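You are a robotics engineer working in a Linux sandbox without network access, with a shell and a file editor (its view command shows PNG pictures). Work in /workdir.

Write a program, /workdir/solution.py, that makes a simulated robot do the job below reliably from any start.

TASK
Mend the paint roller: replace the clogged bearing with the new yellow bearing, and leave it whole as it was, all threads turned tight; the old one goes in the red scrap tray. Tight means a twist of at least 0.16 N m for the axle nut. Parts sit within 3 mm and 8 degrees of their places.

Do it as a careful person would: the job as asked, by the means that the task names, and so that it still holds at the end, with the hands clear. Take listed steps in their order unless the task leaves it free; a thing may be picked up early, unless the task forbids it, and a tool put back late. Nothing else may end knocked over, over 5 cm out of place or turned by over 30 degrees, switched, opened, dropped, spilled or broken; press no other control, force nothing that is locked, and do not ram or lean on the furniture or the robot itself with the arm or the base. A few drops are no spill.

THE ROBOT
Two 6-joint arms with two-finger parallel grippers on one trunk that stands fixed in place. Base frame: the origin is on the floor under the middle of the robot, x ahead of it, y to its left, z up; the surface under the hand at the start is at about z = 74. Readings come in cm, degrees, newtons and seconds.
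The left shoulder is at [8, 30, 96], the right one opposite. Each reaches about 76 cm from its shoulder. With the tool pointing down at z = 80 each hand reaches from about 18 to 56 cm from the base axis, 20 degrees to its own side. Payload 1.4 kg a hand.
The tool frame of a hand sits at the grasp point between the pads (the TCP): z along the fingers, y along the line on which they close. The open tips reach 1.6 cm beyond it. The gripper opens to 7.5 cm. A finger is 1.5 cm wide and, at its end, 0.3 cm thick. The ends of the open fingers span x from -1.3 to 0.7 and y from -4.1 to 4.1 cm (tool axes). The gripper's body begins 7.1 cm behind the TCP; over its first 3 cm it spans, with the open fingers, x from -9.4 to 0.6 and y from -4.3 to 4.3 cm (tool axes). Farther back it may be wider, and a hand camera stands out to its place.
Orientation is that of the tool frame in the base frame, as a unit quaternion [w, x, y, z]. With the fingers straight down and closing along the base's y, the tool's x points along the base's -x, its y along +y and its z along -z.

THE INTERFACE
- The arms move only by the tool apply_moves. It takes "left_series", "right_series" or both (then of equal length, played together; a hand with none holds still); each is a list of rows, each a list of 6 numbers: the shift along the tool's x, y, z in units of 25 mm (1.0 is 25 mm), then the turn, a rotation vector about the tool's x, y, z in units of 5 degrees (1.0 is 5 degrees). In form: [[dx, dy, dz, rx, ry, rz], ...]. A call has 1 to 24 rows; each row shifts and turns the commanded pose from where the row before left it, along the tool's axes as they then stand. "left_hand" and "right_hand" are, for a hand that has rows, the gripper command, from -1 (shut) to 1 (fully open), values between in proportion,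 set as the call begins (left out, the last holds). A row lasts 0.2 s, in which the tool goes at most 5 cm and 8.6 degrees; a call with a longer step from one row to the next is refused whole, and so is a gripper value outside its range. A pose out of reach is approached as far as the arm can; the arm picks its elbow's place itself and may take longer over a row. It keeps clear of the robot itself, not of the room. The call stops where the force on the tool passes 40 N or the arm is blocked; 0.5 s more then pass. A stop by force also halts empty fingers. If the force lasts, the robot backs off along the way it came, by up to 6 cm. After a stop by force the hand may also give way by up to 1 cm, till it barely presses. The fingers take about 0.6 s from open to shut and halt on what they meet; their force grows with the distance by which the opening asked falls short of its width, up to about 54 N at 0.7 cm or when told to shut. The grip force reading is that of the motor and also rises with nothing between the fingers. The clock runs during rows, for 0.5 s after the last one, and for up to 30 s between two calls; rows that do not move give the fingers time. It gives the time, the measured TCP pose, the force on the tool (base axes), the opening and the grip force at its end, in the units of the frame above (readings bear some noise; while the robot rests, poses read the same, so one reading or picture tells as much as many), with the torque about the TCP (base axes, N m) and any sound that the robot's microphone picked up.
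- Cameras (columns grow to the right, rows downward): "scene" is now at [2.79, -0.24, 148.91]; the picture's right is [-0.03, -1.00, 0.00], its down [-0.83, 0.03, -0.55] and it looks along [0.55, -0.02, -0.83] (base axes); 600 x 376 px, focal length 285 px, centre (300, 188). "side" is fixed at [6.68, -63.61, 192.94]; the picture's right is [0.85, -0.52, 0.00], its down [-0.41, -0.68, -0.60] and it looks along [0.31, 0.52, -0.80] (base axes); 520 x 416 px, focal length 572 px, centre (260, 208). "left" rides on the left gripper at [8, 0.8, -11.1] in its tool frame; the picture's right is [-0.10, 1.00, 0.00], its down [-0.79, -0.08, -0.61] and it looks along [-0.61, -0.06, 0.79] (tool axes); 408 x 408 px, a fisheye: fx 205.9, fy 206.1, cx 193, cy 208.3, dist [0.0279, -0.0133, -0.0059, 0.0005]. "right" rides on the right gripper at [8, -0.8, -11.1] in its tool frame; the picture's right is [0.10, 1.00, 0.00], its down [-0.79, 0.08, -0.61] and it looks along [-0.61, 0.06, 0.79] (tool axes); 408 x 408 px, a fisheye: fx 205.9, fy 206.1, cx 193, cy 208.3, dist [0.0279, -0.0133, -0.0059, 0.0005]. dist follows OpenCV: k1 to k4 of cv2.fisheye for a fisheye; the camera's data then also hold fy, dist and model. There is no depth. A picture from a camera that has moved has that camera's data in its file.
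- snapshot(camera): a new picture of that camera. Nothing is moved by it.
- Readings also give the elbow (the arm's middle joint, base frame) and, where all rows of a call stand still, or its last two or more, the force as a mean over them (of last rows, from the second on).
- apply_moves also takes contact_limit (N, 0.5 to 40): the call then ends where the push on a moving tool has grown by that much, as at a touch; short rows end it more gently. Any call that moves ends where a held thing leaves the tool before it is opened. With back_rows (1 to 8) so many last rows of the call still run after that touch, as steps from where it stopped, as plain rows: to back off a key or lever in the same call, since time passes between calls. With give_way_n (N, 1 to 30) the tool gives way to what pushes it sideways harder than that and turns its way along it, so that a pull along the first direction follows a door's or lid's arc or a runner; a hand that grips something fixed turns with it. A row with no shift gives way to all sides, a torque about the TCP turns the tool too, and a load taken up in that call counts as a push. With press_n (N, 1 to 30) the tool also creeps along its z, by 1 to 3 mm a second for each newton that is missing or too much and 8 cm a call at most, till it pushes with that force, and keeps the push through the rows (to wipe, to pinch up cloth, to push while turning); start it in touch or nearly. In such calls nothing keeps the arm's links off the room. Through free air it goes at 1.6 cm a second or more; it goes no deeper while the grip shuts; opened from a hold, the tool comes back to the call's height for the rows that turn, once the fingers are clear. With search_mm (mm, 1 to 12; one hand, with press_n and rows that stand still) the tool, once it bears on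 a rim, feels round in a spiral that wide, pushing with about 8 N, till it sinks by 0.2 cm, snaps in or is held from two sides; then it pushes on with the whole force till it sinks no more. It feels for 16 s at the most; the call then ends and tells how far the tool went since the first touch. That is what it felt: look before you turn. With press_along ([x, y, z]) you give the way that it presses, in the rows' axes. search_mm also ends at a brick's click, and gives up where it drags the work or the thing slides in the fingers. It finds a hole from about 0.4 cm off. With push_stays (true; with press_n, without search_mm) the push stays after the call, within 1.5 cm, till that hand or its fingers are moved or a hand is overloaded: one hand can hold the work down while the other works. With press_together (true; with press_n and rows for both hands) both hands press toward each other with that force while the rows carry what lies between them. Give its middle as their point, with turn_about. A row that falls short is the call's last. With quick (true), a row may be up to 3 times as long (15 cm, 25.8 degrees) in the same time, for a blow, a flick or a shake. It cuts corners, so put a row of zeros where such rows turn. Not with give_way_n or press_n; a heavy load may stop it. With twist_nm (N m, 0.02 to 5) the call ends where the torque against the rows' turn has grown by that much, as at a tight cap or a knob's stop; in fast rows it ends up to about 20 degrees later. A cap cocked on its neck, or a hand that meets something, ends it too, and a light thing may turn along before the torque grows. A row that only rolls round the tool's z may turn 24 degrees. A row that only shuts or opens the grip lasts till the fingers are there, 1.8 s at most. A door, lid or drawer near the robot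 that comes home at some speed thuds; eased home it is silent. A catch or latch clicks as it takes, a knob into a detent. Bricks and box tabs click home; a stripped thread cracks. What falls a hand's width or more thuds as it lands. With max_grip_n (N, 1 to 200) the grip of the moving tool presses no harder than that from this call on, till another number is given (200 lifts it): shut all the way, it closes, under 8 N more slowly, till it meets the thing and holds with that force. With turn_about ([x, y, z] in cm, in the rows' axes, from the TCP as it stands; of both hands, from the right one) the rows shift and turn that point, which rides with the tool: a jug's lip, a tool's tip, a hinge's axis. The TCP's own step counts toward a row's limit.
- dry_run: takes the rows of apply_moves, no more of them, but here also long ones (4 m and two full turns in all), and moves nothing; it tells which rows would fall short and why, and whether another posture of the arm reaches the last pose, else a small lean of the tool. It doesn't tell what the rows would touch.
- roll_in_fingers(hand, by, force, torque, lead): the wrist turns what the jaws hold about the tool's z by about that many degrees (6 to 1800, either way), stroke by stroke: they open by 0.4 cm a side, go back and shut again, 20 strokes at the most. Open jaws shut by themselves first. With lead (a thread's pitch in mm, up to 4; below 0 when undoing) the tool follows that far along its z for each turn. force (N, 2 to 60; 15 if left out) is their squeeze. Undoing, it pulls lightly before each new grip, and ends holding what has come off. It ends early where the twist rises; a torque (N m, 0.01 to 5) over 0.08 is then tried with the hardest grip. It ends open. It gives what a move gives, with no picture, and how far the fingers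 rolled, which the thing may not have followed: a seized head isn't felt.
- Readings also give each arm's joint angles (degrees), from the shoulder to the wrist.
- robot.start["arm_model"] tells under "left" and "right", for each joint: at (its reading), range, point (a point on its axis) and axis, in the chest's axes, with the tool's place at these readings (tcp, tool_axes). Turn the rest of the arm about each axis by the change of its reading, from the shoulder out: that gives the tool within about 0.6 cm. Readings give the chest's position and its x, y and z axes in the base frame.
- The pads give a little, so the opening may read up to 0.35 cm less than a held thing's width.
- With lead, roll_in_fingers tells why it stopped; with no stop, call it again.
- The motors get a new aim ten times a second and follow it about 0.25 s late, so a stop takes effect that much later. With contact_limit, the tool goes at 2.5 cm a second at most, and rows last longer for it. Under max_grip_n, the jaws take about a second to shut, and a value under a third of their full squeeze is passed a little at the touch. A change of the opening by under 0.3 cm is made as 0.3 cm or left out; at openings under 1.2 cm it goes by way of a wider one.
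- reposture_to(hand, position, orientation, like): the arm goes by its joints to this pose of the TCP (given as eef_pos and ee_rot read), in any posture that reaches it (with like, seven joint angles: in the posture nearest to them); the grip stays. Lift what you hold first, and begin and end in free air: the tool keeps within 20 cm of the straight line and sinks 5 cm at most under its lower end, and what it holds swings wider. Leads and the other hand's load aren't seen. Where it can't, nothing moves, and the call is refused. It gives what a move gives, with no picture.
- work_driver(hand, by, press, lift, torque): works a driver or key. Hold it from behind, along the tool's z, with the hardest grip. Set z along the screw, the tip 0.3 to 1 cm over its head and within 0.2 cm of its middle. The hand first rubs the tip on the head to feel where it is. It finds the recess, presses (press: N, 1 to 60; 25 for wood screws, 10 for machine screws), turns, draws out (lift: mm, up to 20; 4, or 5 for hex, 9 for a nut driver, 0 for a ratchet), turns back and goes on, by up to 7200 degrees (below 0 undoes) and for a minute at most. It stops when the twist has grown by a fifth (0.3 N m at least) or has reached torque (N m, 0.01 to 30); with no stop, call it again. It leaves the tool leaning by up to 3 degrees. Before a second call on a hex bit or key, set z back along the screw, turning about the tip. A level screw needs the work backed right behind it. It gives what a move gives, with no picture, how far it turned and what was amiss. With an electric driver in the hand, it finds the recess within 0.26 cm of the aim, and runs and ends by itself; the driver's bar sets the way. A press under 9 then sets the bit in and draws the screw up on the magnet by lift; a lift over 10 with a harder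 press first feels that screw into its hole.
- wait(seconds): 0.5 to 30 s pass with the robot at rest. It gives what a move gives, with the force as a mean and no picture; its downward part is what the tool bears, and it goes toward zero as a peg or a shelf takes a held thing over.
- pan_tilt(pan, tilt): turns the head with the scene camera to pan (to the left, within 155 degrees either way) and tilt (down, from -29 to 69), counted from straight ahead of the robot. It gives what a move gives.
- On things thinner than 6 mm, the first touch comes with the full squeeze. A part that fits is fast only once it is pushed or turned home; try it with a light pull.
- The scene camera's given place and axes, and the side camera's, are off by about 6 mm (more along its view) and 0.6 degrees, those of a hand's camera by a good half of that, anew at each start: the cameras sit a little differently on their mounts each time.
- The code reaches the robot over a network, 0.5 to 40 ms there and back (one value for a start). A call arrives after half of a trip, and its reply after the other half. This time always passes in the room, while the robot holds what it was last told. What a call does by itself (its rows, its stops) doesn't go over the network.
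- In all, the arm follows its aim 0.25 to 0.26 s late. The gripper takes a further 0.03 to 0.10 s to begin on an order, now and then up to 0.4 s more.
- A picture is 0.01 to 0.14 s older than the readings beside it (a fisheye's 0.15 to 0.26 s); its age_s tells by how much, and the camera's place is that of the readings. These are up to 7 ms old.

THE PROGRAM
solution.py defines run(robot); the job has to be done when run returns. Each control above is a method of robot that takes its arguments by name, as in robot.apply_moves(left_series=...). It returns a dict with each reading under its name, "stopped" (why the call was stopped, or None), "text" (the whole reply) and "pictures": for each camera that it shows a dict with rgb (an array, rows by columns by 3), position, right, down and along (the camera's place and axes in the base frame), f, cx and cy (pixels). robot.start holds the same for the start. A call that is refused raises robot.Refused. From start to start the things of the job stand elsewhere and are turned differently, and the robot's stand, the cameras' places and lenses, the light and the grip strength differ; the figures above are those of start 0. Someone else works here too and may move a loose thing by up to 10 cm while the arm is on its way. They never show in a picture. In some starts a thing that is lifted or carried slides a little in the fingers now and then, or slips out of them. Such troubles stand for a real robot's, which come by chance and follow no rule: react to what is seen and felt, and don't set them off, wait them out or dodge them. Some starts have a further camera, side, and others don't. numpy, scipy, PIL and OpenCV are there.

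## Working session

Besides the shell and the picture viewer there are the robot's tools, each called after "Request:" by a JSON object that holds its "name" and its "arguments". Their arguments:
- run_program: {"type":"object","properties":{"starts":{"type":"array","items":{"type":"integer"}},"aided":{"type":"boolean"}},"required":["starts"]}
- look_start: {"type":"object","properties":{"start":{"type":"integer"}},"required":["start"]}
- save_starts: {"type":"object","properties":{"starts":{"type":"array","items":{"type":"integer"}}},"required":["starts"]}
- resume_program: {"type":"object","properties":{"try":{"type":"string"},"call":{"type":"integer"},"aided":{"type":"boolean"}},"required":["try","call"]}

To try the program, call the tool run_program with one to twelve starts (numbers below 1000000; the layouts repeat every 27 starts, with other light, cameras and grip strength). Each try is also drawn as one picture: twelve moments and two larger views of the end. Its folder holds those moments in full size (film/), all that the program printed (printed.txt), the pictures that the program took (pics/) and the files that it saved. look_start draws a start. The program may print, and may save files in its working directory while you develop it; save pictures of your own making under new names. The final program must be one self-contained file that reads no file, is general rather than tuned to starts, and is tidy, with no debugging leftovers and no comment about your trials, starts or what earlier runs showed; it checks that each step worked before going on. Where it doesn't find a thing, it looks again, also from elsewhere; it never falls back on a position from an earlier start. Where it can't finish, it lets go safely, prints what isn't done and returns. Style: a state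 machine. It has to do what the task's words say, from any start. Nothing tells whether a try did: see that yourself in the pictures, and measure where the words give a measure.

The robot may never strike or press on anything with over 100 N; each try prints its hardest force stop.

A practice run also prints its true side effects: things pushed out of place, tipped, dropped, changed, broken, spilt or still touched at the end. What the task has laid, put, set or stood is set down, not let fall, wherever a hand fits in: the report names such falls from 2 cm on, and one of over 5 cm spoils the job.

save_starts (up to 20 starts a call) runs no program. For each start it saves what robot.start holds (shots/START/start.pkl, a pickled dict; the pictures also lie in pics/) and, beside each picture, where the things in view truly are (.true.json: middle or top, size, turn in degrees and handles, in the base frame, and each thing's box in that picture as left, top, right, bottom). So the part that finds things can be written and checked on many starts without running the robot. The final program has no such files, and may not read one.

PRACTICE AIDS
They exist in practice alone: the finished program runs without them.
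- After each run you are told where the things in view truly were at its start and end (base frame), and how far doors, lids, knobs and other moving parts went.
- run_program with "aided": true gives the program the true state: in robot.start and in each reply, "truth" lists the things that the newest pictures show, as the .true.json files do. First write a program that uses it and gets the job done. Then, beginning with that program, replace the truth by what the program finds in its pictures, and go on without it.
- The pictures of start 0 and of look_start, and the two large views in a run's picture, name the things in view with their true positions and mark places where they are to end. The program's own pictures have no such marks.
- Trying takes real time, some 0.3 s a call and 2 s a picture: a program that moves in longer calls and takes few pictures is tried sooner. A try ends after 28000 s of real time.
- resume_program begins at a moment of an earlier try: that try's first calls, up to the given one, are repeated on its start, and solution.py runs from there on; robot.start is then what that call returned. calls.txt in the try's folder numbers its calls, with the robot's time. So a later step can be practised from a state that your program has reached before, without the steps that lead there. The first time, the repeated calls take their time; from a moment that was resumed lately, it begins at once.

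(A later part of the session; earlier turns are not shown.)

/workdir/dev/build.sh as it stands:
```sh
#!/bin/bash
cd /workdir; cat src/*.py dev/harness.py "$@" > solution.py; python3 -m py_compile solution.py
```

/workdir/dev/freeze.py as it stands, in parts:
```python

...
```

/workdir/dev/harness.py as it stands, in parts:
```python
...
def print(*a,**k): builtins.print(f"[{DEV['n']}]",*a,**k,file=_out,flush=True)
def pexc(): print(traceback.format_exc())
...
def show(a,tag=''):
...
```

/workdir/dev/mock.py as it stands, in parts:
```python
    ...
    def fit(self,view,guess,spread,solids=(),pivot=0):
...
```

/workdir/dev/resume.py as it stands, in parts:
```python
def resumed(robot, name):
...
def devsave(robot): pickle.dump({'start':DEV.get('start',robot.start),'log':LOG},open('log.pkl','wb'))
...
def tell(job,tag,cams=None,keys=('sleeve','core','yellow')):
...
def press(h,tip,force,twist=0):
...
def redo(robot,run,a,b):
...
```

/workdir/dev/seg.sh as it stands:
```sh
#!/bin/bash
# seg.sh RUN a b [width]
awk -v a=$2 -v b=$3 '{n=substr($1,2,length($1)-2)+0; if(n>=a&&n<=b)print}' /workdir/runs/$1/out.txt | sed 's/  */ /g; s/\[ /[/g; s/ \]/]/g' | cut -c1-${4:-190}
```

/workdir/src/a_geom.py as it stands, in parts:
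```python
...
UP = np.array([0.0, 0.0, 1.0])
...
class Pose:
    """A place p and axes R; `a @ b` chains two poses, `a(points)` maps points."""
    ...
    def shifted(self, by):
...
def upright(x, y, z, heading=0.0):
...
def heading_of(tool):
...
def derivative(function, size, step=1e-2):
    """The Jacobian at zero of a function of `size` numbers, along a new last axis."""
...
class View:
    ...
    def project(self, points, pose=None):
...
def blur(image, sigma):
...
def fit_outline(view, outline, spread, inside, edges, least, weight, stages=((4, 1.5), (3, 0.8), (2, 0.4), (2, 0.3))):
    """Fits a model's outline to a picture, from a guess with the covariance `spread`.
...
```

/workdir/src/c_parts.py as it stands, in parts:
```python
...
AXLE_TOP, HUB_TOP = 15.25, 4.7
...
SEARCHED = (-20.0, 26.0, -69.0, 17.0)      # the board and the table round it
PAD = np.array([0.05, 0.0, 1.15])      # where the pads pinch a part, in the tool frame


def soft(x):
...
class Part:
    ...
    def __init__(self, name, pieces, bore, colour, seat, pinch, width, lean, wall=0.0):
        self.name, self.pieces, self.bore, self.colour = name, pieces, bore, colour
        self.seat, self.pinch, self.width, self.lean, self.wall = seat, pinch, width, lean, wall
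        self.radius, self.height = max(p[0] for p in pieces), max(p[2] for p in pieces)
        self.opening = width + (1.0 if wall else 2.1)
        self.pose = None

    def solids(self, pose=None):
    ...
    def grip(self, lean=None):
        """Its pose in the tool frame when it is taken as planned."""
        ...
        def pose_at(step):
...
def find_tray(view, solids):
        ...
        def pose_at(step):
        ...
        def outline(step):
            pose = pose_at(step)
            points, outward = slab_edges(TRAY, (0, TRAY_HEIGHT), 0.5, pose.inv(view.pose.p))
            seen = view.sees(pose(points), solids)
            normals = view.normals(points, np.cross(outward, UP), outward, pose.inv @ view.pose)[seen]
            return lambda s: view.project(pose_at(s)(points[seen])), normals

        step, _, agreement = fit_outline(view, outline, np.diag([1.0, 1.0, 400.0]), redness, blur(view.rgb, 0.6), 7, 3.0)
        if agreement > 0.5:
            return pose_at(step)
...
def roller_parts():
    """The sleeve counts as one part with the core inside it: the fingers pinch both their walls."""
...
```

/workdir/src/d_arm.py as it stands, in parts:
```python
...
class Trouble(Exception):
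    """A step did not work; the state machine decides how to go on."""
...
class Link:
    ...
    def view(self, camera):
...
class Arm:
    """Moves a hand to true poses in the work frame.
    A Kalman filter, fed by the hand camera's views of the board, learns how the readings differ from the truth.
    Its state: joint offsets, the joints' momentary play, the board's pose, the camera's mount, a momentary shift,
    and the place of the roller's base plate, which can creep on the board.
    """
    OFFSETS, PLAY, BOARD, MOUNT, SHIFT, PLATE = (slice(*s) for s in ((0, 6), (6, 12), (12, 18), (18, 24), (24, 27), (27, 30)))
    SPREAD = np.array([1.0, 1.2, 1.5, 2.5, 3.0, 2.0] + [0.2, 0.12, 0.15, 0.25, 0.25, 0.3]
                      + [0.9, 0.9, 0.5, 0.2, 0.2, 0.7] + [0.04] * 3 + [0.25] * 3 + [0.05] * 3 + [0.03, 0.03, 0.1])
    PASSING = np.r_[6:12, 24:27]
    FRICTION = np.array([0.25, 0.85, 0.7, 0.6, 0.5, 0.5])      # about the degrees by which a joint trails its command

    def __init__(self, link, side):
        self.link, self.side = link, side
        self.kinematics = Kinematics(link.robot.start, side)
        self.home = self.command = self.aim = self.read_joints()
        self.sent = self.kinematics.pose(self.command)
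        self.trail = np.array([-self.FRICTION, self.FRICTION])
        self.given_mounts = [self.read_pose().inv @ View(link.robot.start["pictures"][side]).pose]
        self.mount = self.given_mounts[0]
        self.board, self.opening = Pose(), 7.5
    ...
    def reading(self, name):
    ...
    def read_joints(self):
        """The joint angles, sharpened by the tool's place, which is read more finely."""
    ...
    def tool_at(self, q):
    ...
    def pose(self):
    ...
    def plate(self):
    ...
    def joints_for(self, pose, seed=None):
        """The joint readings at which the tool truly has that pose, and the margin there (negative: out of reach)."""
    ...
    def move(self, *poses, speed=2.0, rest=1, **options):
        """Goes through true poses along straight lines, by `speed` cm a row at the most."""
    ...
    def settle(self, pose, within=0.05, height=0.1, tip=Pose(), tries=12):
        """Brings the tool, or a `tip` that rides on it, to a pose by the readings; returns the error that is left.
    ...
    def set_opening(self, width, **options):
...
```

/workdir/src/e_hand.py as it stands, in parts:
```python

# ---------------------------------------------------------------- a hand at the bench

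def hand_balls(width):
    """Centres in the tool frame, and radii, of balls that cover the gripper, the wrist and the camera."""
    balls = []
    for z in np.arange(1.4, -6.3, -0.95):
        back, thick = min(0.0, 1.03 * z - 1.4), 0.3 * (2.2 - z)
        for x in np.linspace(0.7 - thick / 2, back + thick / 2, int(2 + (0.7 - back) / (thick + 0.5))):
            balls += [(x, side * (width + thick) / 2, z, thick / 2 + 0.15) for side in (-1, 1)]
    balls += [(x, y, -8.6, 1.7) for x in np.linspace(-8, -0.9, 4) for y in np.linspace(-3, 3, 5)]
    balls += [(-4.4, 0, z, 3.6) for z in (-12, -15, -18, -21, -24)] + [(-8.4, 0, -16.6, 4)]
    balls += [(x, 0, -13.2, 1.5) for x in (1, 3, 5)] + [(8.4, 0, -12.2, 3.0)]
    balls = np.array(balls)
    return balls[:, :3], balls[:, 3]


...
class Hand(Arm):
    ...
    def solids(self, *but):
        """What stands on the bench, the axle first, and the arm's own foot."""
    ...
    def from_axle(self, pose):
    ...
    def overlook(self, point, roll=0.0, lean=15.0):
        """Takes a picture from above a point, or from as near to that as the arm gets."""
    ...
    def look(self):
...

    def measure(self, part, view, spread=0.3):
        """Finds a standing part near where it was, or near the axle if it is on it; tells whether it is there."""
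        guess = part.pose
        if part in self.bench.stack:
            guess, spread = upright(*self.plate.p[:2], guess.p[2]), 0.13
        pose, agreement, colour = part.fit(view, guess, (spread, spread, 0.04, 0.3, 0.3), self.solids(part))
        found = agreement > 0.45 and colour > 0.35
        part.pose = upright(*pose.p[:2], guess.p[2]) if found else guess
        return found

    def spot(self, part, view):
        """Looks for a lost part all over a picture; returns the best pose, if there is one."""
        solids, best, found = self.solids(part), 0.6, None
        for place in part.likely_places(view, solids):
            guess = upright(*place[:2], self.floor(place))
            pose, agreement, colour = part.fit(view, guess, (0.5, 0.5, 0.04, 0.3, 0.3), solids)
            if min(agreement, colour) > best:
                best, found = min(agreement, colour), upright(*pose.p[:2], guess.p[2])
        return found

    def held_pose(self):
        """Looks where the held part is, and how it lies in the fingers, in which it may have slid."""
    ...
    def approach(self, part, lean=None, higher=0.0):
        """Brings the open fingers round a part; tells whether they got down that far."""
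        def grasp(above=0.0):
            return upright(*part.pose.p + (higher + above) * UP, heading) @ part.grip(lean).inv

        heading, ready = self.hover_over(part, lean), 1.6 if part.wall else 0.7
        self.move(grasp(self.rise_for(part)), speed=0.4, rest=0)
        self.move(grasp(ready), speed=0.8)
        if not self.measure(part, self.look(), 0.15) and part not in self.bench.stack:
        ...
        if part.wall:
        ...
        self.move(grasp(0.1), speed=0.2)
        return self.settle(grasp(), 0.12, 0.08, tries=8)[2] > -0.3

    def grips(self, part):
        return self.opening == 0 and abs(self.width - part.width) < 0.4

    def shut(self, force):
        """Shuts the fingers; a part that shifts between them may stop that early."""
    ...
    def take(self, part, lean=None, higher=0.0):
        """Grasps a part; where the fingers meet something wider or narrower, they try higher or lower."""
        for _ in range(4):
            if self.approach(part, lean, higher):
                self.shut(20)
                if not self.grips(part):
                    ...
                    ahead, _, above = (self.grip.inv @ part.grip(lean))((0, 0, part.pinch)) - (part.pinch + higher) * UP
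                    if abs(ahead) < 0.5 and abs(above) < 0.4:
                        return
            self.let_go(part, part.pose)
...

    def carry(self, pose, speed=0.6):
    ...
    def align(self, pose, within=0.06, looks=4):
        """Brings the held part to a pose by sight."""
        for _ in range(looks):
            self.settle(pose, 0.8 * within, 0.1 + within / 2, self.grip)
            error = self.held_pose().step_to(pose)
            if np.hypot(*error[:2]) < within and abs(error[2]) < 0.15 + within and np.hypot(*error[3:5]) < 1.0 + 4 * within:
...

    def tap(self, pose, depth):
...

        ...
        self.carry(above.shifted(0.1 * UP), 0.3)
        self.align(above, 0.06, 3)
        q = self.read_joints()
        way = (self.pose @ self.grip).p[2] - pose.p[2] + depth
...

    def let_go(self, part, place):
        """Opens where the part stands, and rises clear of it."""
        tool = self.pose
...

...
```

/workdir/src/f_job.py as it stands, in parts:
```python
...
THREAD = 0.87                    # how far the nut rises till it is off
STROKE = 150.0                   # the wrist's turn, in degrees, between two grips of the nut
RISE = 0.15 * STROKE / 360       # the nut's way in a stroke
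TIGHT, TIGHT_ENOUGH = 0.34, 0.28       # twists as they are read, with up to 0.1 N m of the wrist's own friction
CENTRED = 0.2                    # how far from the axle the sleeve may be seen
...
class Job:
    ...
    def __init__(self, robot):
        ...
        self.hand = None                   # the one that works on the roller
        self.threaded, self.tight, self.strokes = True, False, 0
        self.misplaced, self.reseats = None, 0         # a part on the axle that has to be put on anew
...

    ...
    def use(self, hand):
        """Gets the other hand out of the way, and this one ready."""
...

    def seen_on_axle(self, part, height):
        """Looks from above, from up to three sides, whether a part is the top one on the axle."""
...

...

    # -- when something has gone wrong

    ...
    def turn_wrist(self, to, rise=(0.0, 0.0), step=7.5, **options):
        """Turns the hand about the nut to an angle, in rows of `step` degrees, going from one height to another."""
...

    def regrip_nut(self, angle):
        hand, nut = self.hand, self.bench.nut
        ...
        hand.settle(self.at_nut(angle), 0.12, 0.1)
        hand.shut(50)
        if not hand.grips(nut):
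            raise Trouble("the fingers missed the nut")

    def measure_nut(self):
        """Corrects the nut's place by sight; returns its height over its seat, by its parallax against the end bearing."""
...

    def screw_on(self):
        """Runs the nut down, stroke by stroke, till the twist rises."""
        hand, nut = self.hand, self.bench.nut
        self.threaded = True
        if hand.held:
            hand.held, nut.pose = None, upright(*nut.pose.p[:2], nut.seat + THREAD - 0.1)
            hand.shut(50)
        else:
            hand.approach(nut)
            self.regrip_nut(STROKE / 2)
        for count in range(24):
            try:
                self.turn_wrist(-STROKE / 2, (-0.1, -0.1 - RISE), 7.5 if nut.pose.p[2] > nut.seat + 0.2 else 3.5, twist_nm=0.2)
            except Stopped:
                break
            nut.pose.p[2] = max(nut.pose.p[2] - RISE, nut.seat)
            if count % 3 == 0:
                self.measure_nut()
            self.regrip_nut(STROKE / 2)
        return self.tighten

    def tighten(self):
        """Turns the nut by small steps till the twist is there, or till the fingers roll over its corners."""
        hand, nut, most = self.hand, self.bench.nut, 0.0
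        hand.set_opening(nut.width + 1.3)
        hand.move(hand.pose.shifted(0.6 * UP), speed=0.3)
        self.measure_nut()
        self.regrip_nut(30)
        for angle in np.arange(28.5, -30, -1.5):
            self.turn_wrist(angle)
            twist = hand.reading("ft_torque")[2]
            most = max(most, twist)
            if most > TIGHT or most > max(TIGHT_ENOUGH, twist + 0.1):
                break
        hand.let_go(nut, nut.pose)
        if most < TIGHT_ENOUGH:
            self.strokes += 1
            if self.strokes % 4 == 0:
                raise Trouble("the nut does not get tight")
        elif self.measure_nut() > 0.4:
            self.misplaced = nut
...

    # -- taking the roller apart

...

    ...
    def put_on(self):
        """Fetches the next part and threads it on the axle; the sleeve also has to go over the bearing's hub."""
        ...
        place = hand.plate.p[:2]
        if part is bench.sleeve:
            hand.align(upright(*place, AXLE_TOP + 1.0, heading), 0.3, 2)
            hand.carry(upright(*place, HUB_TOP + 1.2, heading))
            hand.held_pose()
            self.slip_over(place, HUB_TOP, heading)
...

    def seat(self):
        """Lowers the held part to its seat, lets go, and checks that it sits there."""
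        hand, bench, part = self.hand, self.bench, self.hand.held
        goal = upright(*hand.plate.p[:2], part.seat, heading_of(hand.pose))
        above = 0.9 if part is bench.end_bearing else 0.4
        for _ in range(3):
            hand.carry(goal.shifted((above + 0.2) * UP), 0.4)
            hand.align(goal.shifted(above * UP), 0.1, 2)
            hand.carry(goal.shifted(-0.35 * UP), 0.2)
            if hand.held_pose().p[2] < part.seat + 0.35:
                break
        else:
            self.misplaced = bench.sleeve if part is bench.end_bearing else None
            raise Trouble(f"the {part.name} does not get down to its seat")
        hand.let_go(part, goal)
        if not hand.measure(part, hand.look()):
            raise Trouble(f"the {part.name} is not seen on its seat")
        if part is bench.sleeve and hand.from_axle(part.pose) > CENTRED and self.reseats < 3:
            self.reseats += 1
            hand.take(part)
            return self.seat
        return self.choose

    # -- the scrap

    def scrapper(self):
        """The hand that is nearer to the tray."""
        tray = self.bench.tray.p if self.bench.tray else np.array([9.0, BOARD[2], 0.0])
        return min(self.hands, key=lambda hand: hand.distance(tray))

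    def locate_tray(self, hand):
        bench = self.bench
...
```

```bash
cd /workdir && cp -r src old/src_027 && python3 - <<'E'
import re
def sub(f,a,b):
    s=open('src/'+f).read(); assert s.count(a)==1,(f,a,s.count(a)); open('src/'+f,'w').write(s.replace(a,b))
# tray
sub('c_parts.py','''            return lambda s: view.project(pose_at(s)(points[seen])), normals

        step, _, agreement = fit_outline(view, outline, np.diag([1.0, 1.0, 400.0]), redness, blur(view.rgb, 0.6), 7, 3.0)
        if agreement > 0.5:''','''            return lambda s: view.project(pose_at(s)(points[seen])) + (s[3] - 0.7) * normals, normals

        step, _, agreement = fit_outline(view, outline, np.diag([1.0, 1.0, 400.0, 0.25]), redness, blur(view.rgb, 0.6), 7, 3.0)
        if agreement > 0.45:''')
# parts
sub('c_parts.py','''        self.opening = width + (1.0 if wall else 2.1)
''','''        self.opening = width + (1.0 if wall else 2.1)
        self.slack = 0.12 if wall else 0.06            # how closely it has to be aimed
''')
sub('c_parts.py','''PAD = np.array([0.05, 0.0, 1.15])      # where the pads pinch a part, in the tool frame
''','''PAD = np.array([0.05, 0.0, 1.15])      # where the pads pinch a part, in the tool frame
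CORE = np.array([0.0, 0.17, 0.0])      # where the core lies in the sleeve while their walls are pinched together
''')
# arm
sub('d_arm.py','''about the degrees by which a joint trails its command
''','''about the degrees by which a joint trails its command
    STIFFNESS = np.array([1.4, 1.4, 1.4, 0.17, 0.17, 0.17])    # about the N m that it exerts for each degree more
''')
# hand
sub('e_hand.py','''        return self.settle(grasp(), 0.12, 0.08, tries=8)[2] > -0.3

    def grips(self, part):
        return self.opening == 0 and abs(self.width - part.width) < 0.4
''','''        return self.settle(grasp(), 0.12, 0.08, tries=8)[2] > (-0.22 if part.wall else -0.3)

    def grips(self, part):
        return self.opening == 0 and abs(self.width - part.width) < 0.4
''')
sub('e_hand.py','''                    if abs(ahead) < 0.5 and abs(above) < 0.4:
''','''                    if abs(ahead) < 0.5 and -0.4 < above < (0.22 if part.wall else 0.4):
''')
sub('e_hand.py','''            self.settle(pose, 0.8 * within, 0.1 + within / 2, self.grip)
''','''            self.settle(pose, 0.8 * within, 0.1 + within / 2, self.grip, 6 if self.held.wall else 12)
''')
sub('e_hand.py','''        self.align(above, 0.06, 3)
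''','''        self.align(above, self.held.slack, 3)
''')
sub('e_hand.py','''    def let_go(self, part, place):
''','''    def press(self, pose, most):
        """Presses the held part straight down toward a pose, harder and harder; tells whether it gets there."""
        def straight():
            return self.joints_for(pose.shifted(height() * UP) @ self.grip.inv)[0]

        def height():
            return (self.pose @ self.grip).p[2] - pose.p[2]

        correction, lowest = np.zeros(6), height()
        for force in range(4, most + 1, 2):
            q = straight()
            lever = np.degrees(derivative(lambda d: self.tool_at(q + d)(PAD)[2], 6)) / 100
            self.play(np.linspace(self.command, q + self.trail.mean(0) + correction - force * lever / self.STIFFNESS, 4)[1:], 1)
            correction += 0.5 * (straight() - self.read_joints())
            lowest = height()
            if lowest < 0.1:
                break
        self.aim = straight()
        self.play(np.linspace(self.command, self.aim + self.trail.mean(0), 6)[1:], 1)
        return min(lowest, self.held_pose().p[2] - pose.p[2]) < 0.35

    def let_go(self, part, place):
''')
E
cat > dev/x3.py <<'E'

def fresh(job):
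    for p,n in zip(job.bench.parts,roller_parts()): p.__dict__.update({k:v for k,v in n.__dict__.items() if k!='pose'})
def run(robot):
    try:
        job=resumed(robot,'027_start23_471'); fresh(job); h=job.hand; b=job.bench; S=b.sleeve
        job.link.reply=redo(robot,'027_start23',439,471)
        tell(job,'start'); place=h.plate.p[:2]
        goal=upright(*place,S.seat,heading_of(h.pose))@Pose(-CORE/2)
        _play=Arm.play
        def play(self,*a,**k):
            _play(self,*a,**k); show(self,'   play'); tell(job,'  ')
        Arm.play=play
        print('press',h.press(goal,20)); Arm.play=_play
        tell(job,'eased')
        h.let_go(S,goal); print(h.measure(S,h.look())); tell(job,'released'); b.stack.append(S)
        state=job.put_on()
        tell(job,'on',keys=('sleeve','core','black')); print(state())
        tell(job,'seated',keys=('sleeve','core','black'))
    except Exception: pexc()
    finally: devsave(robot)
E
dev/build.sh dev/freeze.py dev/resume.py dev/x3.py; ls frozen
```

```text
023_start1_226.pkl
023_start1_242.pkl
023_start1_285.pkl
027_start23_439.pkl
027_start23_471.pkl
027_start23_504.pkl
027_start23_calls.pkl
027_start24_calls.pkl
027_start26_calls.pkl
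027_start39_calls.pkl
```

Request:
{"name": "resume_program", "arguments": {"try": "027_start23", "call": 439, "aided": true}}

```text
start 23: the program ran to its end; ended at 857 s after 112 calls; force stops 0; side effects: roller nut is still touched; picture: runs/030_start23/film.png
truly, at the start (base frame, cm): new yellow bearing middle [51.9, 3.9, 75.7], turned 60.0 degrees; short roller sleeve middle [48.0, 23.0, 83.3], turned -90.0 degrees; black end bearing middle [48.0, 23.0, 88.3], turned -90.0 degrees; axle nut middle [48.0, 23.0, 89.7], turned -90.0 degrees; clogged bearing middle [48.0, 23.0, 78.7], turned -90.0 degrees; roller scrap top [56.0, -28.5, 75.3], turned -90.0 degrees; red scrap tray middle [56.0, -28.5, 76.0], turned -90.0 degrees; clamped roller frame middle [55.7, 23.0, 82.6], turned -90.0 degrees; roller work board middle [57.0, -3.0, 74.4], turned -90.0 degrees; wax pot middle [79.7, 32.0, 77.1], turned -90.0 degrees; green touch-up pot middle [79.7, 24.0, 77.5], turned -90.0 degrees
truly, at the end (base frame, cm): new yellow bearing middle [47.9, 23.0, 78.7], turned 81.0 degrees; orange roller core middle [47.9, 23.2, 83.8], turned -162.0 degrees; short roller sleeve middle [47.9, 23.1, 83.4], turned -162.0 degrees; black end bearing middle [42.9, 9.1, 75.4], turned -77.0 degrees; axle nut middle [48.0, 23.0, 90.4], turned -30.0 degrees; clogged bearing middle [43.9, 0.0, 75.7], turned -84.0 degrees; roller scrap top [56.0, -28.5, 75.3], turned -90.0 degrees; clamped roller frame middle [55.7, 23.0, 82.6], turned -90.0 degrees; roller work board middle [57.0, -3.0, 74.4], turned -90.0 degrees; green touch-up pot middle [79.7, 24.0, 77.5], turned -90.0 degrees; wax pot middle [79.7, 32.0, 77.1], turned -90.0 degrees;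 red scrap tray middle [56.0, -28.5, 76.0], turned -90.0 degrees; orange touch-up pot middle [89.7, 24.0, 77.5], turned -90.0 degrees
```

```bash
cd /workdir && dev/seg.sh 030_start23 0 2000 200 | grep -v "travel\|align\|settle" | head -50
```

```text
[472] ## start sleeve [-0.1 0.1] t2 y-163.0 z4.2 | core [-0.1 0.2] t2 y-163.0 z4.2 | yellow [-0.1 0.] t0 y80.0 z3.0
[473] play part [-0.26 -0.01 4.1] lag [0.3 0.7 1.2 0.1 0.3 0.4] F [3.9, -0.2, 4.9] T [-0.12, 0.09, -0.02] w 1.29 16.3
[474] ## sleeve [-0.1 0.1] t1 y-163.0 z4.2 | core [-0.1 0.2] t1 y-163.0 z4.1 | yellow [-0.1 0.] t0 y80.0 z3.0
[475] play part [-0.28 0.05 3.91] lag [0.3 1.3 1.3 0.7 -0.1 0.5] F [2.6, 0.9, 5.4] T [-0.14, 0.05, -0.04] w 1.29 16.3
[476] ## sleeve [-0.1 0.1] t1 y-163.0 z4.1 | core [-0.1 0.2] t1 y-163.0 z4.0 | yellow [-0.1 0.] t0 y80.0 z3.0
[477] play part [-0.26 0.09 3.8] lag [0.2 1.9 2. 0.7 -0.6 0.6] F [1.9, 0.6, 10.4] T [-0.13, 0.14, -0.05] w 1.29 16.1
[478] ## sleeve [-0.1 0.1] t1 y-163.0 z4.1 | core [-0.1 0.2] t2 y-163.0 z4.0 | yellow [-0.1 0.] t0 y80.0 z3.0
[479] play part [-0.21 0.15 3.73] lag [0.3 2.7 2.2 1.1 -0.9 0.7] F [0.9, 1.1, 9.6] T [-0.19, 0.03, -0.04] w 1.29 16.4
[480] ## sleeve [-0.1 0.1] t2 y-163.0 z4.0 | core [-0.1 0.2] t2 y-163.0 z3.9 | yellow [-0.1 0.] t0 y80.0 z3.0
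[481] play part [-0.24 0.19 3.55] lag [0.3 3.3 2.3 1.7 -1.4 0.8] F [-1.4, 2.0, 10.9] T [-0.18, -0.07, -0.06] w 1.29 16.6
[482] ## sleeve [-0.1 0.1] t3 y-162.0 z3.8 | core [-0.1 0.2] t3 y-162.0 z3.8 | yellow [-0.1 0.] t0 y81.0 z3.0
[483] play part [-0.07 0.32 3.72] lag [0.1 0.4 -0.4 -0.1 -0.6 0.1] F [-5.0, 0.3, -2.1] T [0.05, -0.07, -0.01] w 1.29 17.6
[484] ## sleeve [-0.1 0.1] t3 y-162.0 z3.8 | core [-0.1 0.3] t3 y-162.0 z3.8 | yellow [-0.1 0.] t0 y81.0 z3.0
[486] fit sleeve [-0.05 -0.14 3.82] tilt 2.6 moved [0.02 -0.59 0.11] agree 0.90 col 0.94 | err [0.07 -0.01 -0.23] tilt 3 foot 3.8
[486] fit sleeve [-0.13 -0.12 3.9] tilt 2.8 moved [-0.06 -0.57 0.19] agree 0.93 col 0.95 | err [-0.01 0.01 -0.15] tilt 3 foot 3.8
[486] press True
[487] ## eased sleeve [-0.1 0.1] t3 y-162.0 z3.8 | core [-0.1 0.3] t3 y-162.0 z3.8 | yellow [-0.1 0.] t0 y81.0 z3.0
[487] let_go sleeve [-0.05 -0.06 3.5]
[491] fit sleeve [-0.13 -0.05 3.49] tilt 1.9 moved [-0.1 -0.07 -0.01] agree 0.92 col 0.99 | err [-0.01 0.01 -0.06] tilt 2 foot 3.4
[491] True
[492] ## released sleeve [-0.1 0.1] t2 y-162.0 z3.4 | core [-0.1 0.2] t2 y-162.0 z3.8 | yellow [-0.1 0.] t0 y81.0 z3.0
[492] put_on
[492] fetch nut left (10,)
[492] park
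[492] approach nut 10 0.0
[498] fit nut [1.77 -11.88 -0.] tilt 0.0 moved [0.01 -0.07 -0.] agree 0.86 col 0.92 | err [-0.13 0.02 0.05] tilt 0 foot 0.0
[502] fit nut [1.77 -11.88 -0.01] tilt 0.0 moved [-0. -0. -0.01] agree 0.89 col 0.89 | err [-0.13 0.02 0.04] tilt 0 foot 0.0
[511] = approach True
[513] after shut tcp [1.73 -11.69 2.1] lag [0. 0. -0.3 -0.1 0.2 -0.1] F [3.4, -1.4, 0.2] T [0.01, 0.07, 0.04] w 2.55 16.5
[515] fit nut [1.72 -11.97 0.] tilt 0.0 moved [-0.05 -0.08 0.] agree 1.00 col 0.85 | err [-0.08 0.13 0.05] tilt 0 foot 0.0
[516] after carry part [1.69 -11.73 2.43] lag [-0.2 -0.9 -0.4 0.1 0.1 -0.1] F [-7.6, 2.3, -1.4] T [-0.08, -0.07, 0.01] w 2.55 16.6
[518] fit nut [1.69 -11.76 2.47] tilt 0.3 moved [-0.01 0.01 0.01] agree 1.00 col 0.88 | err [-0.11 0.13 0.02] tilt 0 foot 2.4
[522] fit nut [0.16 0.11 16.74] tilt 0.7 moved [0.01 -0.01 0.] agree 1.00 col 0.95 | err [-0.14 0.01 0.09] tilt 0 foot 16.7
[522] slip_over [-0.12 0.04] 15.25 -9.532838067200272
[523] after carry part [-0.13 0.06 15.33] lag [0.1 -1.2 -0. -0.4 0.4 -0.1] F [-3.6, 2.7, -1.8] T [-0.02, -0.04, -0.06] w 2.55 16.2
[530] fit nut [-0.08 0.06 15.66] tilt 0.3 moved [-0.01 0. 0.01] agree 0.97 col 0.94 | err [-0.18 0.06 0.01] tilt 0 foot 15.6
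[533] fit nut [-0.22 0.08 14.86] tilt 0.7 moved [-0.07 0.01 0.] agree 0.95 col 0.99 | err [-0.21 0.08 0.11] tilt 0 foot 14.8
[533] after tap part [-0.19 0.07 14.84] lag [0. 1.2 -0.1 -0.2 0.1 -0.1] F [5.4, -2.0, 2.7] T [-0.04, 0.1, 0.05] w 2.52 15.8
[533] = tap 14.86
[533] = slip_over [-0.12 0.04]
[534] ## on sleeve [-0.1 0.1] t2 y-162.0 z3.4 | core [-0.1 0.2] t2 y-162.0 z3.8 | black [-5.1 -13.9] t0 y-77.0 z0.0
[534] screw_on
[536] after shut tcp [-0.21 0.03 16.85] lag [-0.1 1.1 -0. -0.3 0. -0.2] F [-4.7, 1.7, 0.3] T [-0.09, -0.05, 0.01] w 2.48 52.0
[537] after turn_wrist tcp [-0.12 0.15 16.83] lag [0.2 -0.5 -0.1 0.8 -0.1 -0.9] F [3.9, 0.2, 1.0] T [0.01, 0.18, 0.09] w 2.41 48.4
[539] fit end bearing [-5.19 -13.84 -0.] tilt 0.1 moved [-0.21 -0.04 -0.] agree 0.98 col 0.87 | err [-0.09 0.06 0.05] tilt 0 foot 0.0
[539] fit nut [-5.19 -13.84 14.71] tilt 0.0 moved [0. 0. 0.] agree 0.00 col 0.00 | err [-5.19 -13.84 -0.04] tilt 0 foot 14.8
[539] fit nut [-0.11 0. 14.7] tilt 0.0 moved [-0.07 0.01 -0.01] agree 0.95 col 1.00 | err [-0.11 0. -0.05] tilt 0 foot 14.8
[539] = measure_nut 0.71
[541] after turn_wrist tcp [0.01 -0.14 17.41] lag [-0.1 0.2 -0.3 0.7 0.6 0.7] F [-3.9, 0.1, -0.7] T [-0.05, -0.05, -0.06] w 3.81 0.1
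[545] after shut tcp [-0.11 -0.24 16.81] lag [-0.2 -0.6 -0.5 -0.1 0. 0.] F [-2.0, -0.1, 0.7] T [-0.04, -0.08, -0.03] w 2.52 54.1
```

```bash
cd /workdir && python3 - <<'E'
import re
def sub(f,a,b):
    s=open('src/'+f).read(); assert s.count(a)==1,(f,a,s.count(a)); open('src/'+f,'w').write(s.replace(a,b))
def cut(f,a,b,new):
    s=open('src/'+f).read(); i=s.index(a); j=s.index(b,i); open('src/'+f,'w').write(s[:i]+new+s[j:])
cut('e_hand.py','    def press(self','    def let_go','''    def press(self, pose, most):
        """Presses the held part straight down toward a pose, harder and harder; returns the height that is left."""
        def height():
            return (self.pose @ self.grip).p[2] - pose.p[2]

        def straight():
            return self.joints_for(pose.shifted(height() * UP) @ self.grip.inv)[0]

        correction = np.zeros(6)
        for force in range(4, most + 1, 3):
            q = straight()
            lever = np.degrees(derivative(lambda d: self.tool_at(q + d)(PAD)[2], 6)) / 100
            self.play(np.linspace(self.command, q + self.trail.mean(0) + correction - force * lever / self.STIFFNESS, 4)[1:], 1)
            correction += 0.5 * (straight() - self.read_joints())
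            if height() < -0.3:
                break
        self.aim = straight()
        self.play(np.linspace(self.command, self.aim + self.trail.mean(0), 6)[1:], 1)
        return self.held_pose().p[2] - pose.p[2]

''')
E
cat > dev/x3.py <<'E'

def fresh(job):
    for p,n in zip(job.bench.parts,roller_parts()): p.__dict__.update({k:v for k,v in n.__dict__.items() if k!='pose'})
def run(robot):
    try:
        job=resumed(robot,'027_start23_471'); fresh(job); h=job.hand; b=job.bench; S=b.sleeve; E=b.end_bearing; K=('sleeve','core','black','frame')
        job.link.reply=redo(robot,'027_start23',439,471)
        tell(job,'start'); place=h.plate.p[:2]
        goal=upright(*place,S.seat,heading_of(h.pose))@Pose(-CORE/2)
        h.carry(goal.shifted(.6*UP),.4); h.align(goal.shifted(.4*UP),.1,2); h.carry(goal.shifted(-.35*UP),.2); h.held_pose(); tell(job,'lowered')
        h.let_go(S,goal); print(h.measure(S,h.look())); tell(job,'released')
        state=job.put_on()
        tell(job,'on',keys=K)
        goal=upright(*h.plate.p[:2],E.seat,heading_of(h.pose))
        h.carry(goal.shifted(1.1*UP),.4); h.align(goal.shifted(.9*UP),.1,2); h.carry(goal.shifted(-.35*UP),.2); h.held_pose(); tell(job,'lowered',keys=K)
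        h.shut(50)
        _play=Arm.play
        def play(self,*a,**k):
            _play(self,*a,**k); show(self,'   play'); tell(job,'  ',keys=K)
        Arm.play=play
        print('press',h.press(goal,30)); Arm.play=_play
        h.let_go(E,goal); print(h.measure(E,h.look()))
        tell(job,'seated',keys=K)
    except Exception: pexc()
    finally: devsave(robot)
E
dev/build.sh dev/freeze.py dev/resume.py dev/x3.py
```

```text
(no output)
```

Request:
{"name": "resume_program", "arguments": {"try": "027_start23", "call": 439, "aided": true}}

```text
start 23: the program ran to its end; ended at 848 s after 127 calls; force stops 0; side effects: none; picture: runs/031_start23/film.png
truly, at the start (base frame, cm): new yellow bearing middle [51.9, 3.9, 75.7], turned 60.0 degrees; short roller sleeve middle [48.0, 23.0, 83.3], turned -90.0 degrees; black end bearing middle [48.0, 23.0, 88.3], turned -90.0 degrees; axle nut middle [48.0, 23.0, 89.7], turned -90.0 degrees; clogged bearing middle [48.0, 23.0, 78.7], turned -90.0 degrees; roller scrap top [56.0, -28.5, 75.3], turned -90.0 degrees; red scrap tray middle [56.0, -28.5, 76.0], turned -90.0 degrees; clamped roller frame middle [55.7, 23.0, 82.6], turned -90.0 degrees; roller work board middle [57.0, -3.0, 74.4], turned -90.0 degrees; wax pot middle [79.7, 32.0, 77.1], turned -90.0 degrees; green touch-up pot middle [79.7, 24.0, 77.5], turned -90.0 degrees
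truly, at the end (base frame, cm): new yellow bearing middle [48.1, 23.0, 78.7], turned 81.0 degrees; orange roller core middle [48.0, 23.1, 83.4], turned -162.0 degrees; short roller sleeve middle [48.0, 22.9, 83.3], turned -163.0 degrees; black end bearing middle [48.0, 23.0, 88.4], turned -123.0 degrees; axle nut middle [49.9, 11.1, 75.6], turned -169.0 degrees; clogged bearing middle [43.9, 0.0, 75.7], turned -84.0 degrees; roller scrap top [56.0, -28.5, 75.3], turned -90.0 degrees; clamped roller frame middle [55.7, 23.0, 82.6], turned -90.0 degrees; roller work board middle [57.0, -3.0, 74.4], turned -90.0 degrees; green touch-up pot middle [79.7, 24.0, 77.5], turned -90.0 degrees; wax pot middle [79.7, 32.0, 77.1], turned -90.0 degrees; red scrap tray middle [56.0, -28.5, 76.0], turned -90.0 degrees
```

```bash
cd /workdir; dev/seg.sh 031_start23 0 2000 200 | grep  "##\|play\|press\|Err\|STOP\|SOUND\|fit end" | head -50
```

```text
[472] ## start sleeve [-0.1 0.] t2 y-163.0 z4.2 | core [-0.1 0.2] t2 y-163.0 z4.2 | yellow [-0.1 0.] t0 y80.0 z3.0
[493] ## lowered sleeve [0. 0.] t1 y-163.0 z4.2 | core [0. 0.2] t1 y-163.0 z4.1 | yellow [0. 0.] t0 y81.0 z3.0
[498] ## released sleeve [0. 0.] t0 y-162.0 z3.5 | core [0. 0.1] t0 y-162.0 z4.2 | yellow [0. 0.] t0 y81.0 z3.0
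[503] fit end bearing [-5.02 -13.79 0.] tilt 0.2 moved [-0.04 0.01 0.] agree 0.97 col 1.00 | err [0.08 0.11 0.05] tilt 0 foot 0.0
[507] fit end bearing [-5. -13.76 0.01] tilt 0.2 moved [0.02 0.04 0.01] agree 0.99 col 0.98 | err [0.1 0.14 0.06] tilt 0 foot 0.0
[515] fit end bearing [-4.79 -13.66 0.01] tilt 0.1 moved [0.21 0.1 0.01] agree 0.92 col 0.99 | err [0.11 0.24 -0.04] tilt 0 foot 0.0
[518] fit end bearing [-4.88 -13.73 2.44] tilt 0.4 moved [0.01 0.01 -0.01] agree 0.98 col 1.00 | err [0.12 0.18 -0.01] tilt 0 foot 2.4
[522] fit end bearing [-0.12 -0.41 16.66] tilt 0.2 moved [-0.01 0. 0.01] agree 0.96 col 1.00 | err [-0.22 0.09 0.11] tilt 0 foot 16.6
[529] fit end bearing [-0.08 0.04 15.59] tilt 0.6 moved [-0.01 0.01 0.01] agree 0.90 col 1.00 | err [-0.19 0.04 0.04] tilt 1 foot 15.5
[532] fit end bearing [-0.24 0.1 14.44] tilt 1.7 moved [0.02 -0.01 -0.03] agree 0.71 col 1.00 | err [-0.13 0.1 0.09] tilt 1 foot 14.3
[533] ## on sleeve [0. 0.] t0 y-162.0 z3.5 | core [0. 0.1] t0 y-162.0 z4.2 | black [-0.1 0.] t1 y-123.0 z14.3 | frame [7.7 0.] t0 y-90.0 z0.0
[536] fit end bearing [-0.13 0.08 13.69] tilt 0.6 moved [0. -0. -0.02] agree 0.71 col 1.00 | err [-0.13 0.08 0.04] tilt 0 foot 13.7
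[538] fit end bearing [-0.12 0.07 13.69] tilt 0.5 moved [0.01 -0. -0.01] agree 0.73 col 1.00 | err [-0.12 0.07 0.04] tilt 0 foot 13.7
[541] fit end bearing [-0.17 0.08 13.57] tilt 0.2 moved [0.02 -0. -0.02] agree 0.72 col 1.00 | err [-0.17 0.08 0.02] tilt 1 foot 13.5
[542] ## lowered sleeve [0. -0.1] t0 y-162.0 z3.5 | core [0. 0.1] t0 y-162.0 z4.1 | black [0. 0.] t1 y-123.0 z13.5 | frame [7.7 0.] t0 y-90.0 z0.0
[545] play part [-0.22 0.06 13.52] lag [-0.1 1.4 0.1 -0. -0.1 -0.1] F [-5.5, 1.2, 2.0] T [-0.04, -0.01, 0.01] w 4.22 51.8
[546] ## sleeve [0. -0.1] t0 y-162.0 z3.5 | core [-0.1 0.1] t1 y-162.0 z4.1 | black [-0.1 0.] t1 y-123.0 z13.5 | frame [7.7 0.] t0 y-90.0 z0.0
[547] play part [-0.22 0.07 13.46] lag [-0. 2.1 0.8 -0.4 -0.1 -0.2] F [-2.7, 0.0, 5.8] T [-0.01, 0.01, 0.01] w 4.22 51.5
[548] ## sleeve [0. -0.1] t0 y-162.0 z3.5 | core [0. 0.1] t1 y-162.0 z4.1 | black [-0.1 0.] t1 y-123.0 z13.5 | frame [7.7 0.] t0 y-90.0 z0.0
[549] play part [-0.21 0.1 13.35] lag [0. 2.9 1.5 -0.6 -0.1 -0.1] F [2.0, 0.1, 11.0] T [-0.01, 0.0, -0.03] w 4.22 51.6
[550] ## sleeve [0. -0.1] t0 y-162.0 z3.5 | core [0. 0.1] t1 y-162.0 z4.0 | black [-0.1 0.] t1 y-123.0 z13.4 | frame [7.7 0.] t0 y-90.0 z0.0
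[551] play part [-0.24 0.06 13.28] lag [0. 3.6 2.3 -1. -0.1 -0.2] F [-4.1, 1.7, 10.1] T [-0.03, -0.05, 0.01] w 4.22 51.5
[552] ## sleeve [0. -0.1] t0 y-162.0 z3.5 | core [0. 0.1] t1 y-162.0 z4.0 | black [0. 0.] t1 y-123.0 z13.4 | frame [7.7 0.] t0 y-90.0 z0.0
[553] play part [-0.23 0.05 13.05] lag [-0. 4.3 2.8 -1.1 -0.2 -0.2] F [-2.1, 1.3, 14.6] T [-0.07, -0.03, 0.03] w 4.22 52.1
[554] ## sleeve [0. -0.1] t0 y-162.0 z3.5 | core [0. 0.1] t1 y-162.0 z3.8 | black [0. 0.] t1 y-123.0 z13.2 | frame [7.7 0.] t0 y-90.0 z0.0
[555] play part [-0.23 0.1 12.74] lag [0.1 5.2 3.1 -1.1 -0.1 -0.2] F [1.1, 0.1, 16.6] T [-0.04, -0.03, 0.03] w 4.22 51.7
[556] ## sleeve [0. -0.1] t0 y-162.0 z3.5 | core [0. 0.1] t1 y-162.0 z3.5 | black [-0.1 0.] t1 y-123.0 z12.9 | frame [7.7 0.] t0 y-90.0 z0.0
[557] play part [-0.28 0.04 12.62] lag [-0. 6.1 4. -1.7 -0.2 -0.3] F [-2.3, 1.1, 20.4] T [-0.08, 0.02, 0.01] w 4.22 52.4
[558] ## sleeve [0. -0.1] t0 y-163.0 z3.5 | core [0. 0.1] t1 y-162.0 z3.5 | black [-0.1 0.] t1 y-123.0 z12.9 | frame [7.7 0.] t0 y-90.0 z0.0
[559] play part [-0.27 0.07 12.57] lag [0. 7. 4.7 -2.1 -0.2 -0.3] F [-2.9, 0.8, 24.4] T [-0.08, 0.08, 0.06] w 4.22 52.0
[560] ## sleeve [0. -0.1] t0 y-163.0 z3.5 | core [0. 0.1] t1 y-162.0 z3.5 | black [-0.1 0.] t1 y-123.0 z12.9 | frame [7.7 0.] t0 y-90.0 z0.0
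[561] play part [-0.14 0.11 12.91] lag [0. 0.4 -0.1 -0.6 -0.1 -0.1] F [0.9, -0.4, 2.5] T [0.03, -0.05, 0.0] w 4.22 51.7
[562] ## sleeve [0. -0.1] t0 y-163.0 z3.5 | core [0. 0.1] t1 y-162.0 z3.5 | black [0. 0.] t1 y-123.0 z12.9 | frame [7.7 0.] t0 y-90.0 z0.0
[564] fit end bearing [-0.15 0.12 12.88] tilt 0.3 moved [0.01 0.04 -0.01] agree 0.54 col 0.95 | err [-0.15 0.12 0.03] tilt 1 foot 12.9
[564] fit end bearing [-0.19 0.14 12.9] tilt 0.2 moved [-0.02 0.06 0.02] agree 0.53 col 0.95 | err [-0.19 0.14 0.05] tilt 1 foot 12.9
[564] press -0.02445282420874051
[568] fit end bearing [-0.19 0.1 12.88] tilt 0.1 moved [-0.16 0.07 -0.02] agree 0.80 col 1.00 | err [-0.19 0.1 -0.07] tilt 1 foot 12.9
[569] ## seated sleeve [0. -0.1] t0 y-163.0 z3.5 | core [0. 0.1] t1 y-162.0 z3.5 | black [0. 0.] t1 y-123.0 z12.9 | frame [7.7 0.] t0 y-90.0 z0.0
```

```bash
cd /workdir && cat > dev/ed.py <<'E'
def sub(f,a,b):
    s=open('/workdir/src/'+f).read(); assert s.count(a)==1,(f,a,s.count(a)); open('/workdir/src/'+f,'w').write(s.replace(a,b))
def cut(f,a,b,new):
    s=open('/workdir/src/'+f).read(); assert s.count(a)==1,(f,a,s.count(a)); i=s.index(a); j=s.index(b,i); open('/workdir/src/'+f,'w').write(s[:i]+new+s[j:])
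E
python3 - <<'E'
exec(open('/workdir/dev/ed.py').read())
cut('e_hand.py','    def press(self','    def let_go','''    def press(self, pose):
        """Presses the held part straight down toward a pose, harder and harder, and eases off again."""
        def height():
            return (self.pose @ self.grip).p[2] - pose.p[2]

        def straight():
            return self.joints_for(pose.shifted(height() * UP) @ self.grip.inv)[0]

        self.shut(HARD_GRIP)
        correction = np.zeros(6)
        for force in range(7, 35, 3):
            q = straight()
            lever = np.degrees(derivative(lambda d: self.tool_at(q + d)(PAD)[2], 6)) / 100
            self.play(np.linspace(self.command, q + self.trail.mean(0) + correction - force * lever / self.STIFFNESS, 4)[1:], 1)
            correction += 0.5 * (straight() - self.read_joints())
            if height() < -0.25:
                break
        self.aim = straight()
        self.play(np.linspace(self.command, self.aim + self.trail.mean(0), 6)[1:], 1)

''')
sub('e_hand.py','''def hand_balls(width):''','''LIGHT_GRIP, HARD_GRIP = 20, 50


def hand_balls(width):''')
sub('e_hand.py','''# ---------------------------------------------------------------- a hand at the bench

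LIGHT''','''# ---------------------------------------------------------------- a hand at the bench

LIGHT''')
sub('e_hand.py','self.shut(20)','self.shut(LIGHT_GRIP)')
cut('e_hand.py','    def measure(self','    def spot(','''    def measure(self, part, view, spread=0.3):
        """Finds a standing part near where it was, or near the axle if it is on it; returns the agreement, or 0."""
        guess = part.pose
        if part in self.bench.stack:
            guess, spread = upright(*self.plate.p[:2], guess.p[2]), 0.13
        pose, agreement, colour = part.fit(view, guess, (spread, spread, 0.04, 0.3, 0.3), self.solids(part))
        found = agreement > 0.45 and colour > 0.35
        part.pose = upright(*pose.p[:2], guess.p[2]) if found else guess
        return agreement * found

''')
cut('f_job.py','    def seen_on_axle(','    # -- when something','''    def seen_on_axle(self, part):
        """Looks from above, from up to three sides, whether a part is the top one on the axle."""
        hand, bench = self.use(self.hand), self.bench
        heights = [part.pose.p[2] if part.pose else part.seat + THREAD * (part is bench.nut)]
        for roll in (0, 50, -50):
            view, sights = hand.overlook(np.zeros(3), roll), []
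            for height in (part.seat, HUB_TOP) if part is bench.sleeve else heights:
                part.pose = upright(*hand.plate.p[:2], height)
                sights.append((hand.measure(part, view, 0.13), part.pose))
            agreement, part.pose = max(sights, key=lambda sight: sight[0])
            if agreement:
                if part is bench.sleeve and part.pose.p[2] > part.seat:
                    self.misplaced = part
                return True
        part.pose = None
        return False

    def inspect(self):
        """Checks what is known against fresh views: a part may have been moved, or have fallen on the axle."""
        bench, stack = self.bench, self.bench.stack
        for part in bench.parts:
            if part.pose is None and len(stack) < 4 and part.seat == bench.mended[len(stack)].seat and self.seen_on_axle(part):
                stack.append(part)
                self.threaded = part is bench.nut
        while stack and not self.seen_on_axle(stack[-1]):
            stack.pop()
            self.tight = False
        view = self.hand.overlook(np.array([4.0, -14.0, 0.0]))
        for part in bench.parts:
            if part.pose and part not in stack and not (part is bench.clogged and bench.in_tray):
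                if not self.hand.measure(part, view):
                    part.pose = None
        return self.search

''')
sub('f_job.py','''    def regrip_nut(self, angle):''','''    def regrip_nut(self, angle, force=HARD_GRIP):''')
sub('f_job.py','''        hand.shut(50)
        if not hand.grips(nut):''','''        hand.shut(force)
        if not hand.grips(nut):''')
cut('f_job.py','    def screw_on(','    # -- taking the roller apart','''    def screw_on(self):
        """Runs the nut down to its seat, stroke by stroke, in a light grip that slips before the twist gets high."""
        hand, nut = self.hand, self.bench.nut
        self.threaded, spare = True, 2
        if hand.held:
            hand.held, nut.pose = None, upright(*nut.pose.p[:2], nut.seat + THREAD - 0.1)
        else:
            hand.approach(nut)
            self.regrip_nut(STROKE / 2, LIGHT_GRIP)
        for count in range(26):
            watch = {"step": 5.0, "twist_nm": 0.25} if nut.pose.p[2] < nut.seat + 0.15 else {}
            try:
                self.turn_wrist(-STROKE / 2, (-0.1, -0.1 - RISE), **watch)
            except Stopped:
                break
            spare -= nut.pose.p[2] < nut.seat + RISE
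            nut.pose.p[2] = max(nut.pose.p[2] - RISE, nut.seat)
            if spare < 0 or (watch and hand.reading("ft_torque")[2] > 0.22):
                break
            if count % 2 == 0:
                self.measure_nut()
            self.regrip_nut(STROKE / 2, LIGHT_GRIP)
        return self.tighten

    def tighten(self):
        """Turns the nut by small steps till the twist is there, or till the fingers roll over its corners."""
        hand, nut, most = self.hand, self.bench.nut, 0.0
        hand.set_opening(nut.width + 1.3)
        hand.move(hand.pose.shifted(0.6 * UP), speed=0.3)
        self.measure_nut()
        self.regrip_nut(20)
        for angle in np.arange(18.5, -20, -1.5):
            self.turn_wrist(angle)
            twist = hand.reading("ft_torque")[2]
            most = max(most, twist)
            if most > TIGHT or most > max(TIGHT_ENOUGH, twist + 0.1):
                break
        hand.let_go(nut, nut.pose)
        if most < TIGHT_ENOUGH:
            self.rounds += 1
            if self.rounds % 5 == 0:
                raise Trouble("the nut does not get tight")
        elif self.measure_nut() > 0.4:
            self.misplaced = nut
            raise Trouble("the nut has jammed above its seat")
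        else:
            self.tight = True
        return self.choose

''')
sub('f_job.py','self.threaded, self.tight, self.strokes = True, False, 0','self.threaded, self.tight, self.rounds = True, False, 0')
sub('f_job.py','''        if part is bench.sleeve:
            hand.align(upright(*place, AXLE_TOP + 1.0, heading), 0.3, 2)
''','''        if part is bench.sleeve:
            place = upright(*place, 0, heading)(-CORE)[:2]
            hand.align(upright(*place, AXLE_TOP + 1.0, heading), 0.3, 2)
''')
cut('f_job.py','    def seat(self','    # -- the scrap','''    def seat(self):
        """Lowers the held part to its seat, lets go, and checks that it sits there.

        The core may stick on a hub, short of its seat; the end bearing, which the axle guides, then presses it home.
        """
        hand, bench, part = self.hand, self.bench, self.hand.held
        goal = upright(*hand.plate.p[:2], part.seat, heading_of(hand.pose))
        if part is bench.sleeve:
            goal = goal @ Pose(-CORE / 2)
        above, short = (0.9, 0.3) if part is bench.end_bearing else (0.4, 0.85)
        for _ in range(3):
            hand.carry(goal.shifted((above + 0.2) * UP), 0.4)
            hand.align(goal.shifted(above * UP), 0.1, 2)
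            hand.carry(goal.shifted(-0.35 * UP), 0.2)
            if part is bench.end_bearing and hand.held_pose().p[2] > part.seat + 0.2:
                hand.press(goal)
            if hand.held_pose().p[2] < part.seat + short:
                break
        else:
            self.misplaced = bench.sleeve if part is bench.end_bearing else None
            raise Trouble(f"the {part.name} does not get down to its seat")
        hand.let_go(part, goal)
        if not hand.measure(part, hand.look()):
            raise Trouble(f"the {part.name} is not seen on its seat")
        if part is bench.sleeve and hand.from_axle(part.pose) > CENTRED and self.reseats < 3:
            self.reseats += 1
            hand.take(part)
            return self.seat
        return self.choose

''')
E
grep -h "fit end bearing" -B1 runs/027*/out.txt | grep -A1 "after carry part \[.* 1[23]\.[0-9]*\]" | grep "fit end" | awk '{print $0}' | sed 's/  */ /g' | cut -c1-150 | head -20
cat dev/build.sh; for s in 0 12; do python3 dev/mock.py $s; done; python3 dev/mock.py 3 drop6; python3 dev/mock.py 4 drop7
```

```text
[689] fit end bearing [-0.17 0.11 12.9 ] tilt 0.9 moved [ 0.02 -0.01 -0.01] agree 0.88 col 0.94 | err [-0.16 0.11 0.05] tilt 0 foot 12.9
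[476] fit end bearing [-0.11 -0.01 12.82] tilt 1.0 moved [ 0.04 -0.01 -0.02] agree 0.96 col 0.83 | err [-0.2 0.09 -0.13] tilt 1 foot 12.9
[562] fit end bearing [ 0.03 0.1 12.98] tilt 0.1 moved [ 0.04 -0. -0.01] agree 0.86 col 1.00 | err [-0.07 0.1 -0.07] tilt 0 foot 13.0
[546] fit end bearing [-0.12 0.06 12.86] tilt 1.1 moved [ 0.02 -0.01 -0.02] agree 0.84 col 1.00 | err [-0.11 0.06 0.01] tilt 0 foot 12.9
[519] fit end bearing [-0.15 0.06 13.12] tilt 0.4 moved [ 0.03 -0. -0.02] agree 0.76 col 0.94 | err [-0.15 0.06 -0.13] tilt 0 foot 13.2
[487] fit end bearing [-0.05 0.02 12.81] tilt 1.2 moved [ 0.02 -0.01 -0.02] agree 0.85 col 1.00 | err [-0.04 0.01 -0.04] tilt 0 foot 12.9
[511] fit end bearing [-0.08 0.02 12.86] tilt 0.9 moved [ 0.02 -0. -0.02] agree 0.81 col 1.00 | err [-0.07 0.02 0.01] tilt 1 foot 12.9
[557] fit end bearing [-0.15 0.01 13.24] tilt 0.7 moved [-0. -0.01 -0.01] agree 0.72 col 0.98 | err [-0.15 0.01 -0.01] tilt 1 foot 13.2
[620] fit end bearing [-0.07 0.07 12.88] tilt 1.0 moved [ 0.03 -0. -0.01] agree 0.81 col 0.98 | err [-0.16 0.06 -0.07] tilt 0 foot 12.9
#!/bin/bash
cd /workdir; cat src/*.py dev/harness.py "$@" > solution.py; python3 -m py_compile solution.py
Done: the roller is whole with its new bearing, the nut is tight, and the clogged bearing is in the tray.
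0 left 465 calls 14s l:nut>5,-14 l:end>-3,-13 l:sle>11,-9 l:clo>-4,-26 r:clo>8,-52 | 0.4 3.0 3.5 12.9 14.0
Done: the roller is whole with its new bearing, the nut is tight, and the clogged bearing is in the tray.
12 right 468 calls 16s r:nut>-5,-11 r:end>13,-14 r:sle>15,-23 r:clo>4,-14 r:clo>8,-52 | 0.4 3.0 3.5 12.9 14.0
Trouble: the left arm was stopped: held thing left.
Done: the roller is whole with its new bearing, the nut is tight, and the clogged bearing is in the tray.
3 left 489 calls 19s l:nut>-5,-24 l:end>4,-9 l:sle>-4,-8 l:clo>4,-16 r:clo>8,-52 | 0.4 3.0 3.5 12.9 14.0
Trouble: the left arm was stopped: held thing left.
Done: the roller is whole with its new bearing, the nut is tight, and the clogged bearing is in the tray.
4 left 481 calls 15s l:nut>2,-12 l:end>-5,-13 l:sle>9,-9 l:clo>-4,-26 r:clo>8,-52 | 0.4 3.0 3.5 12.9 14.0
```

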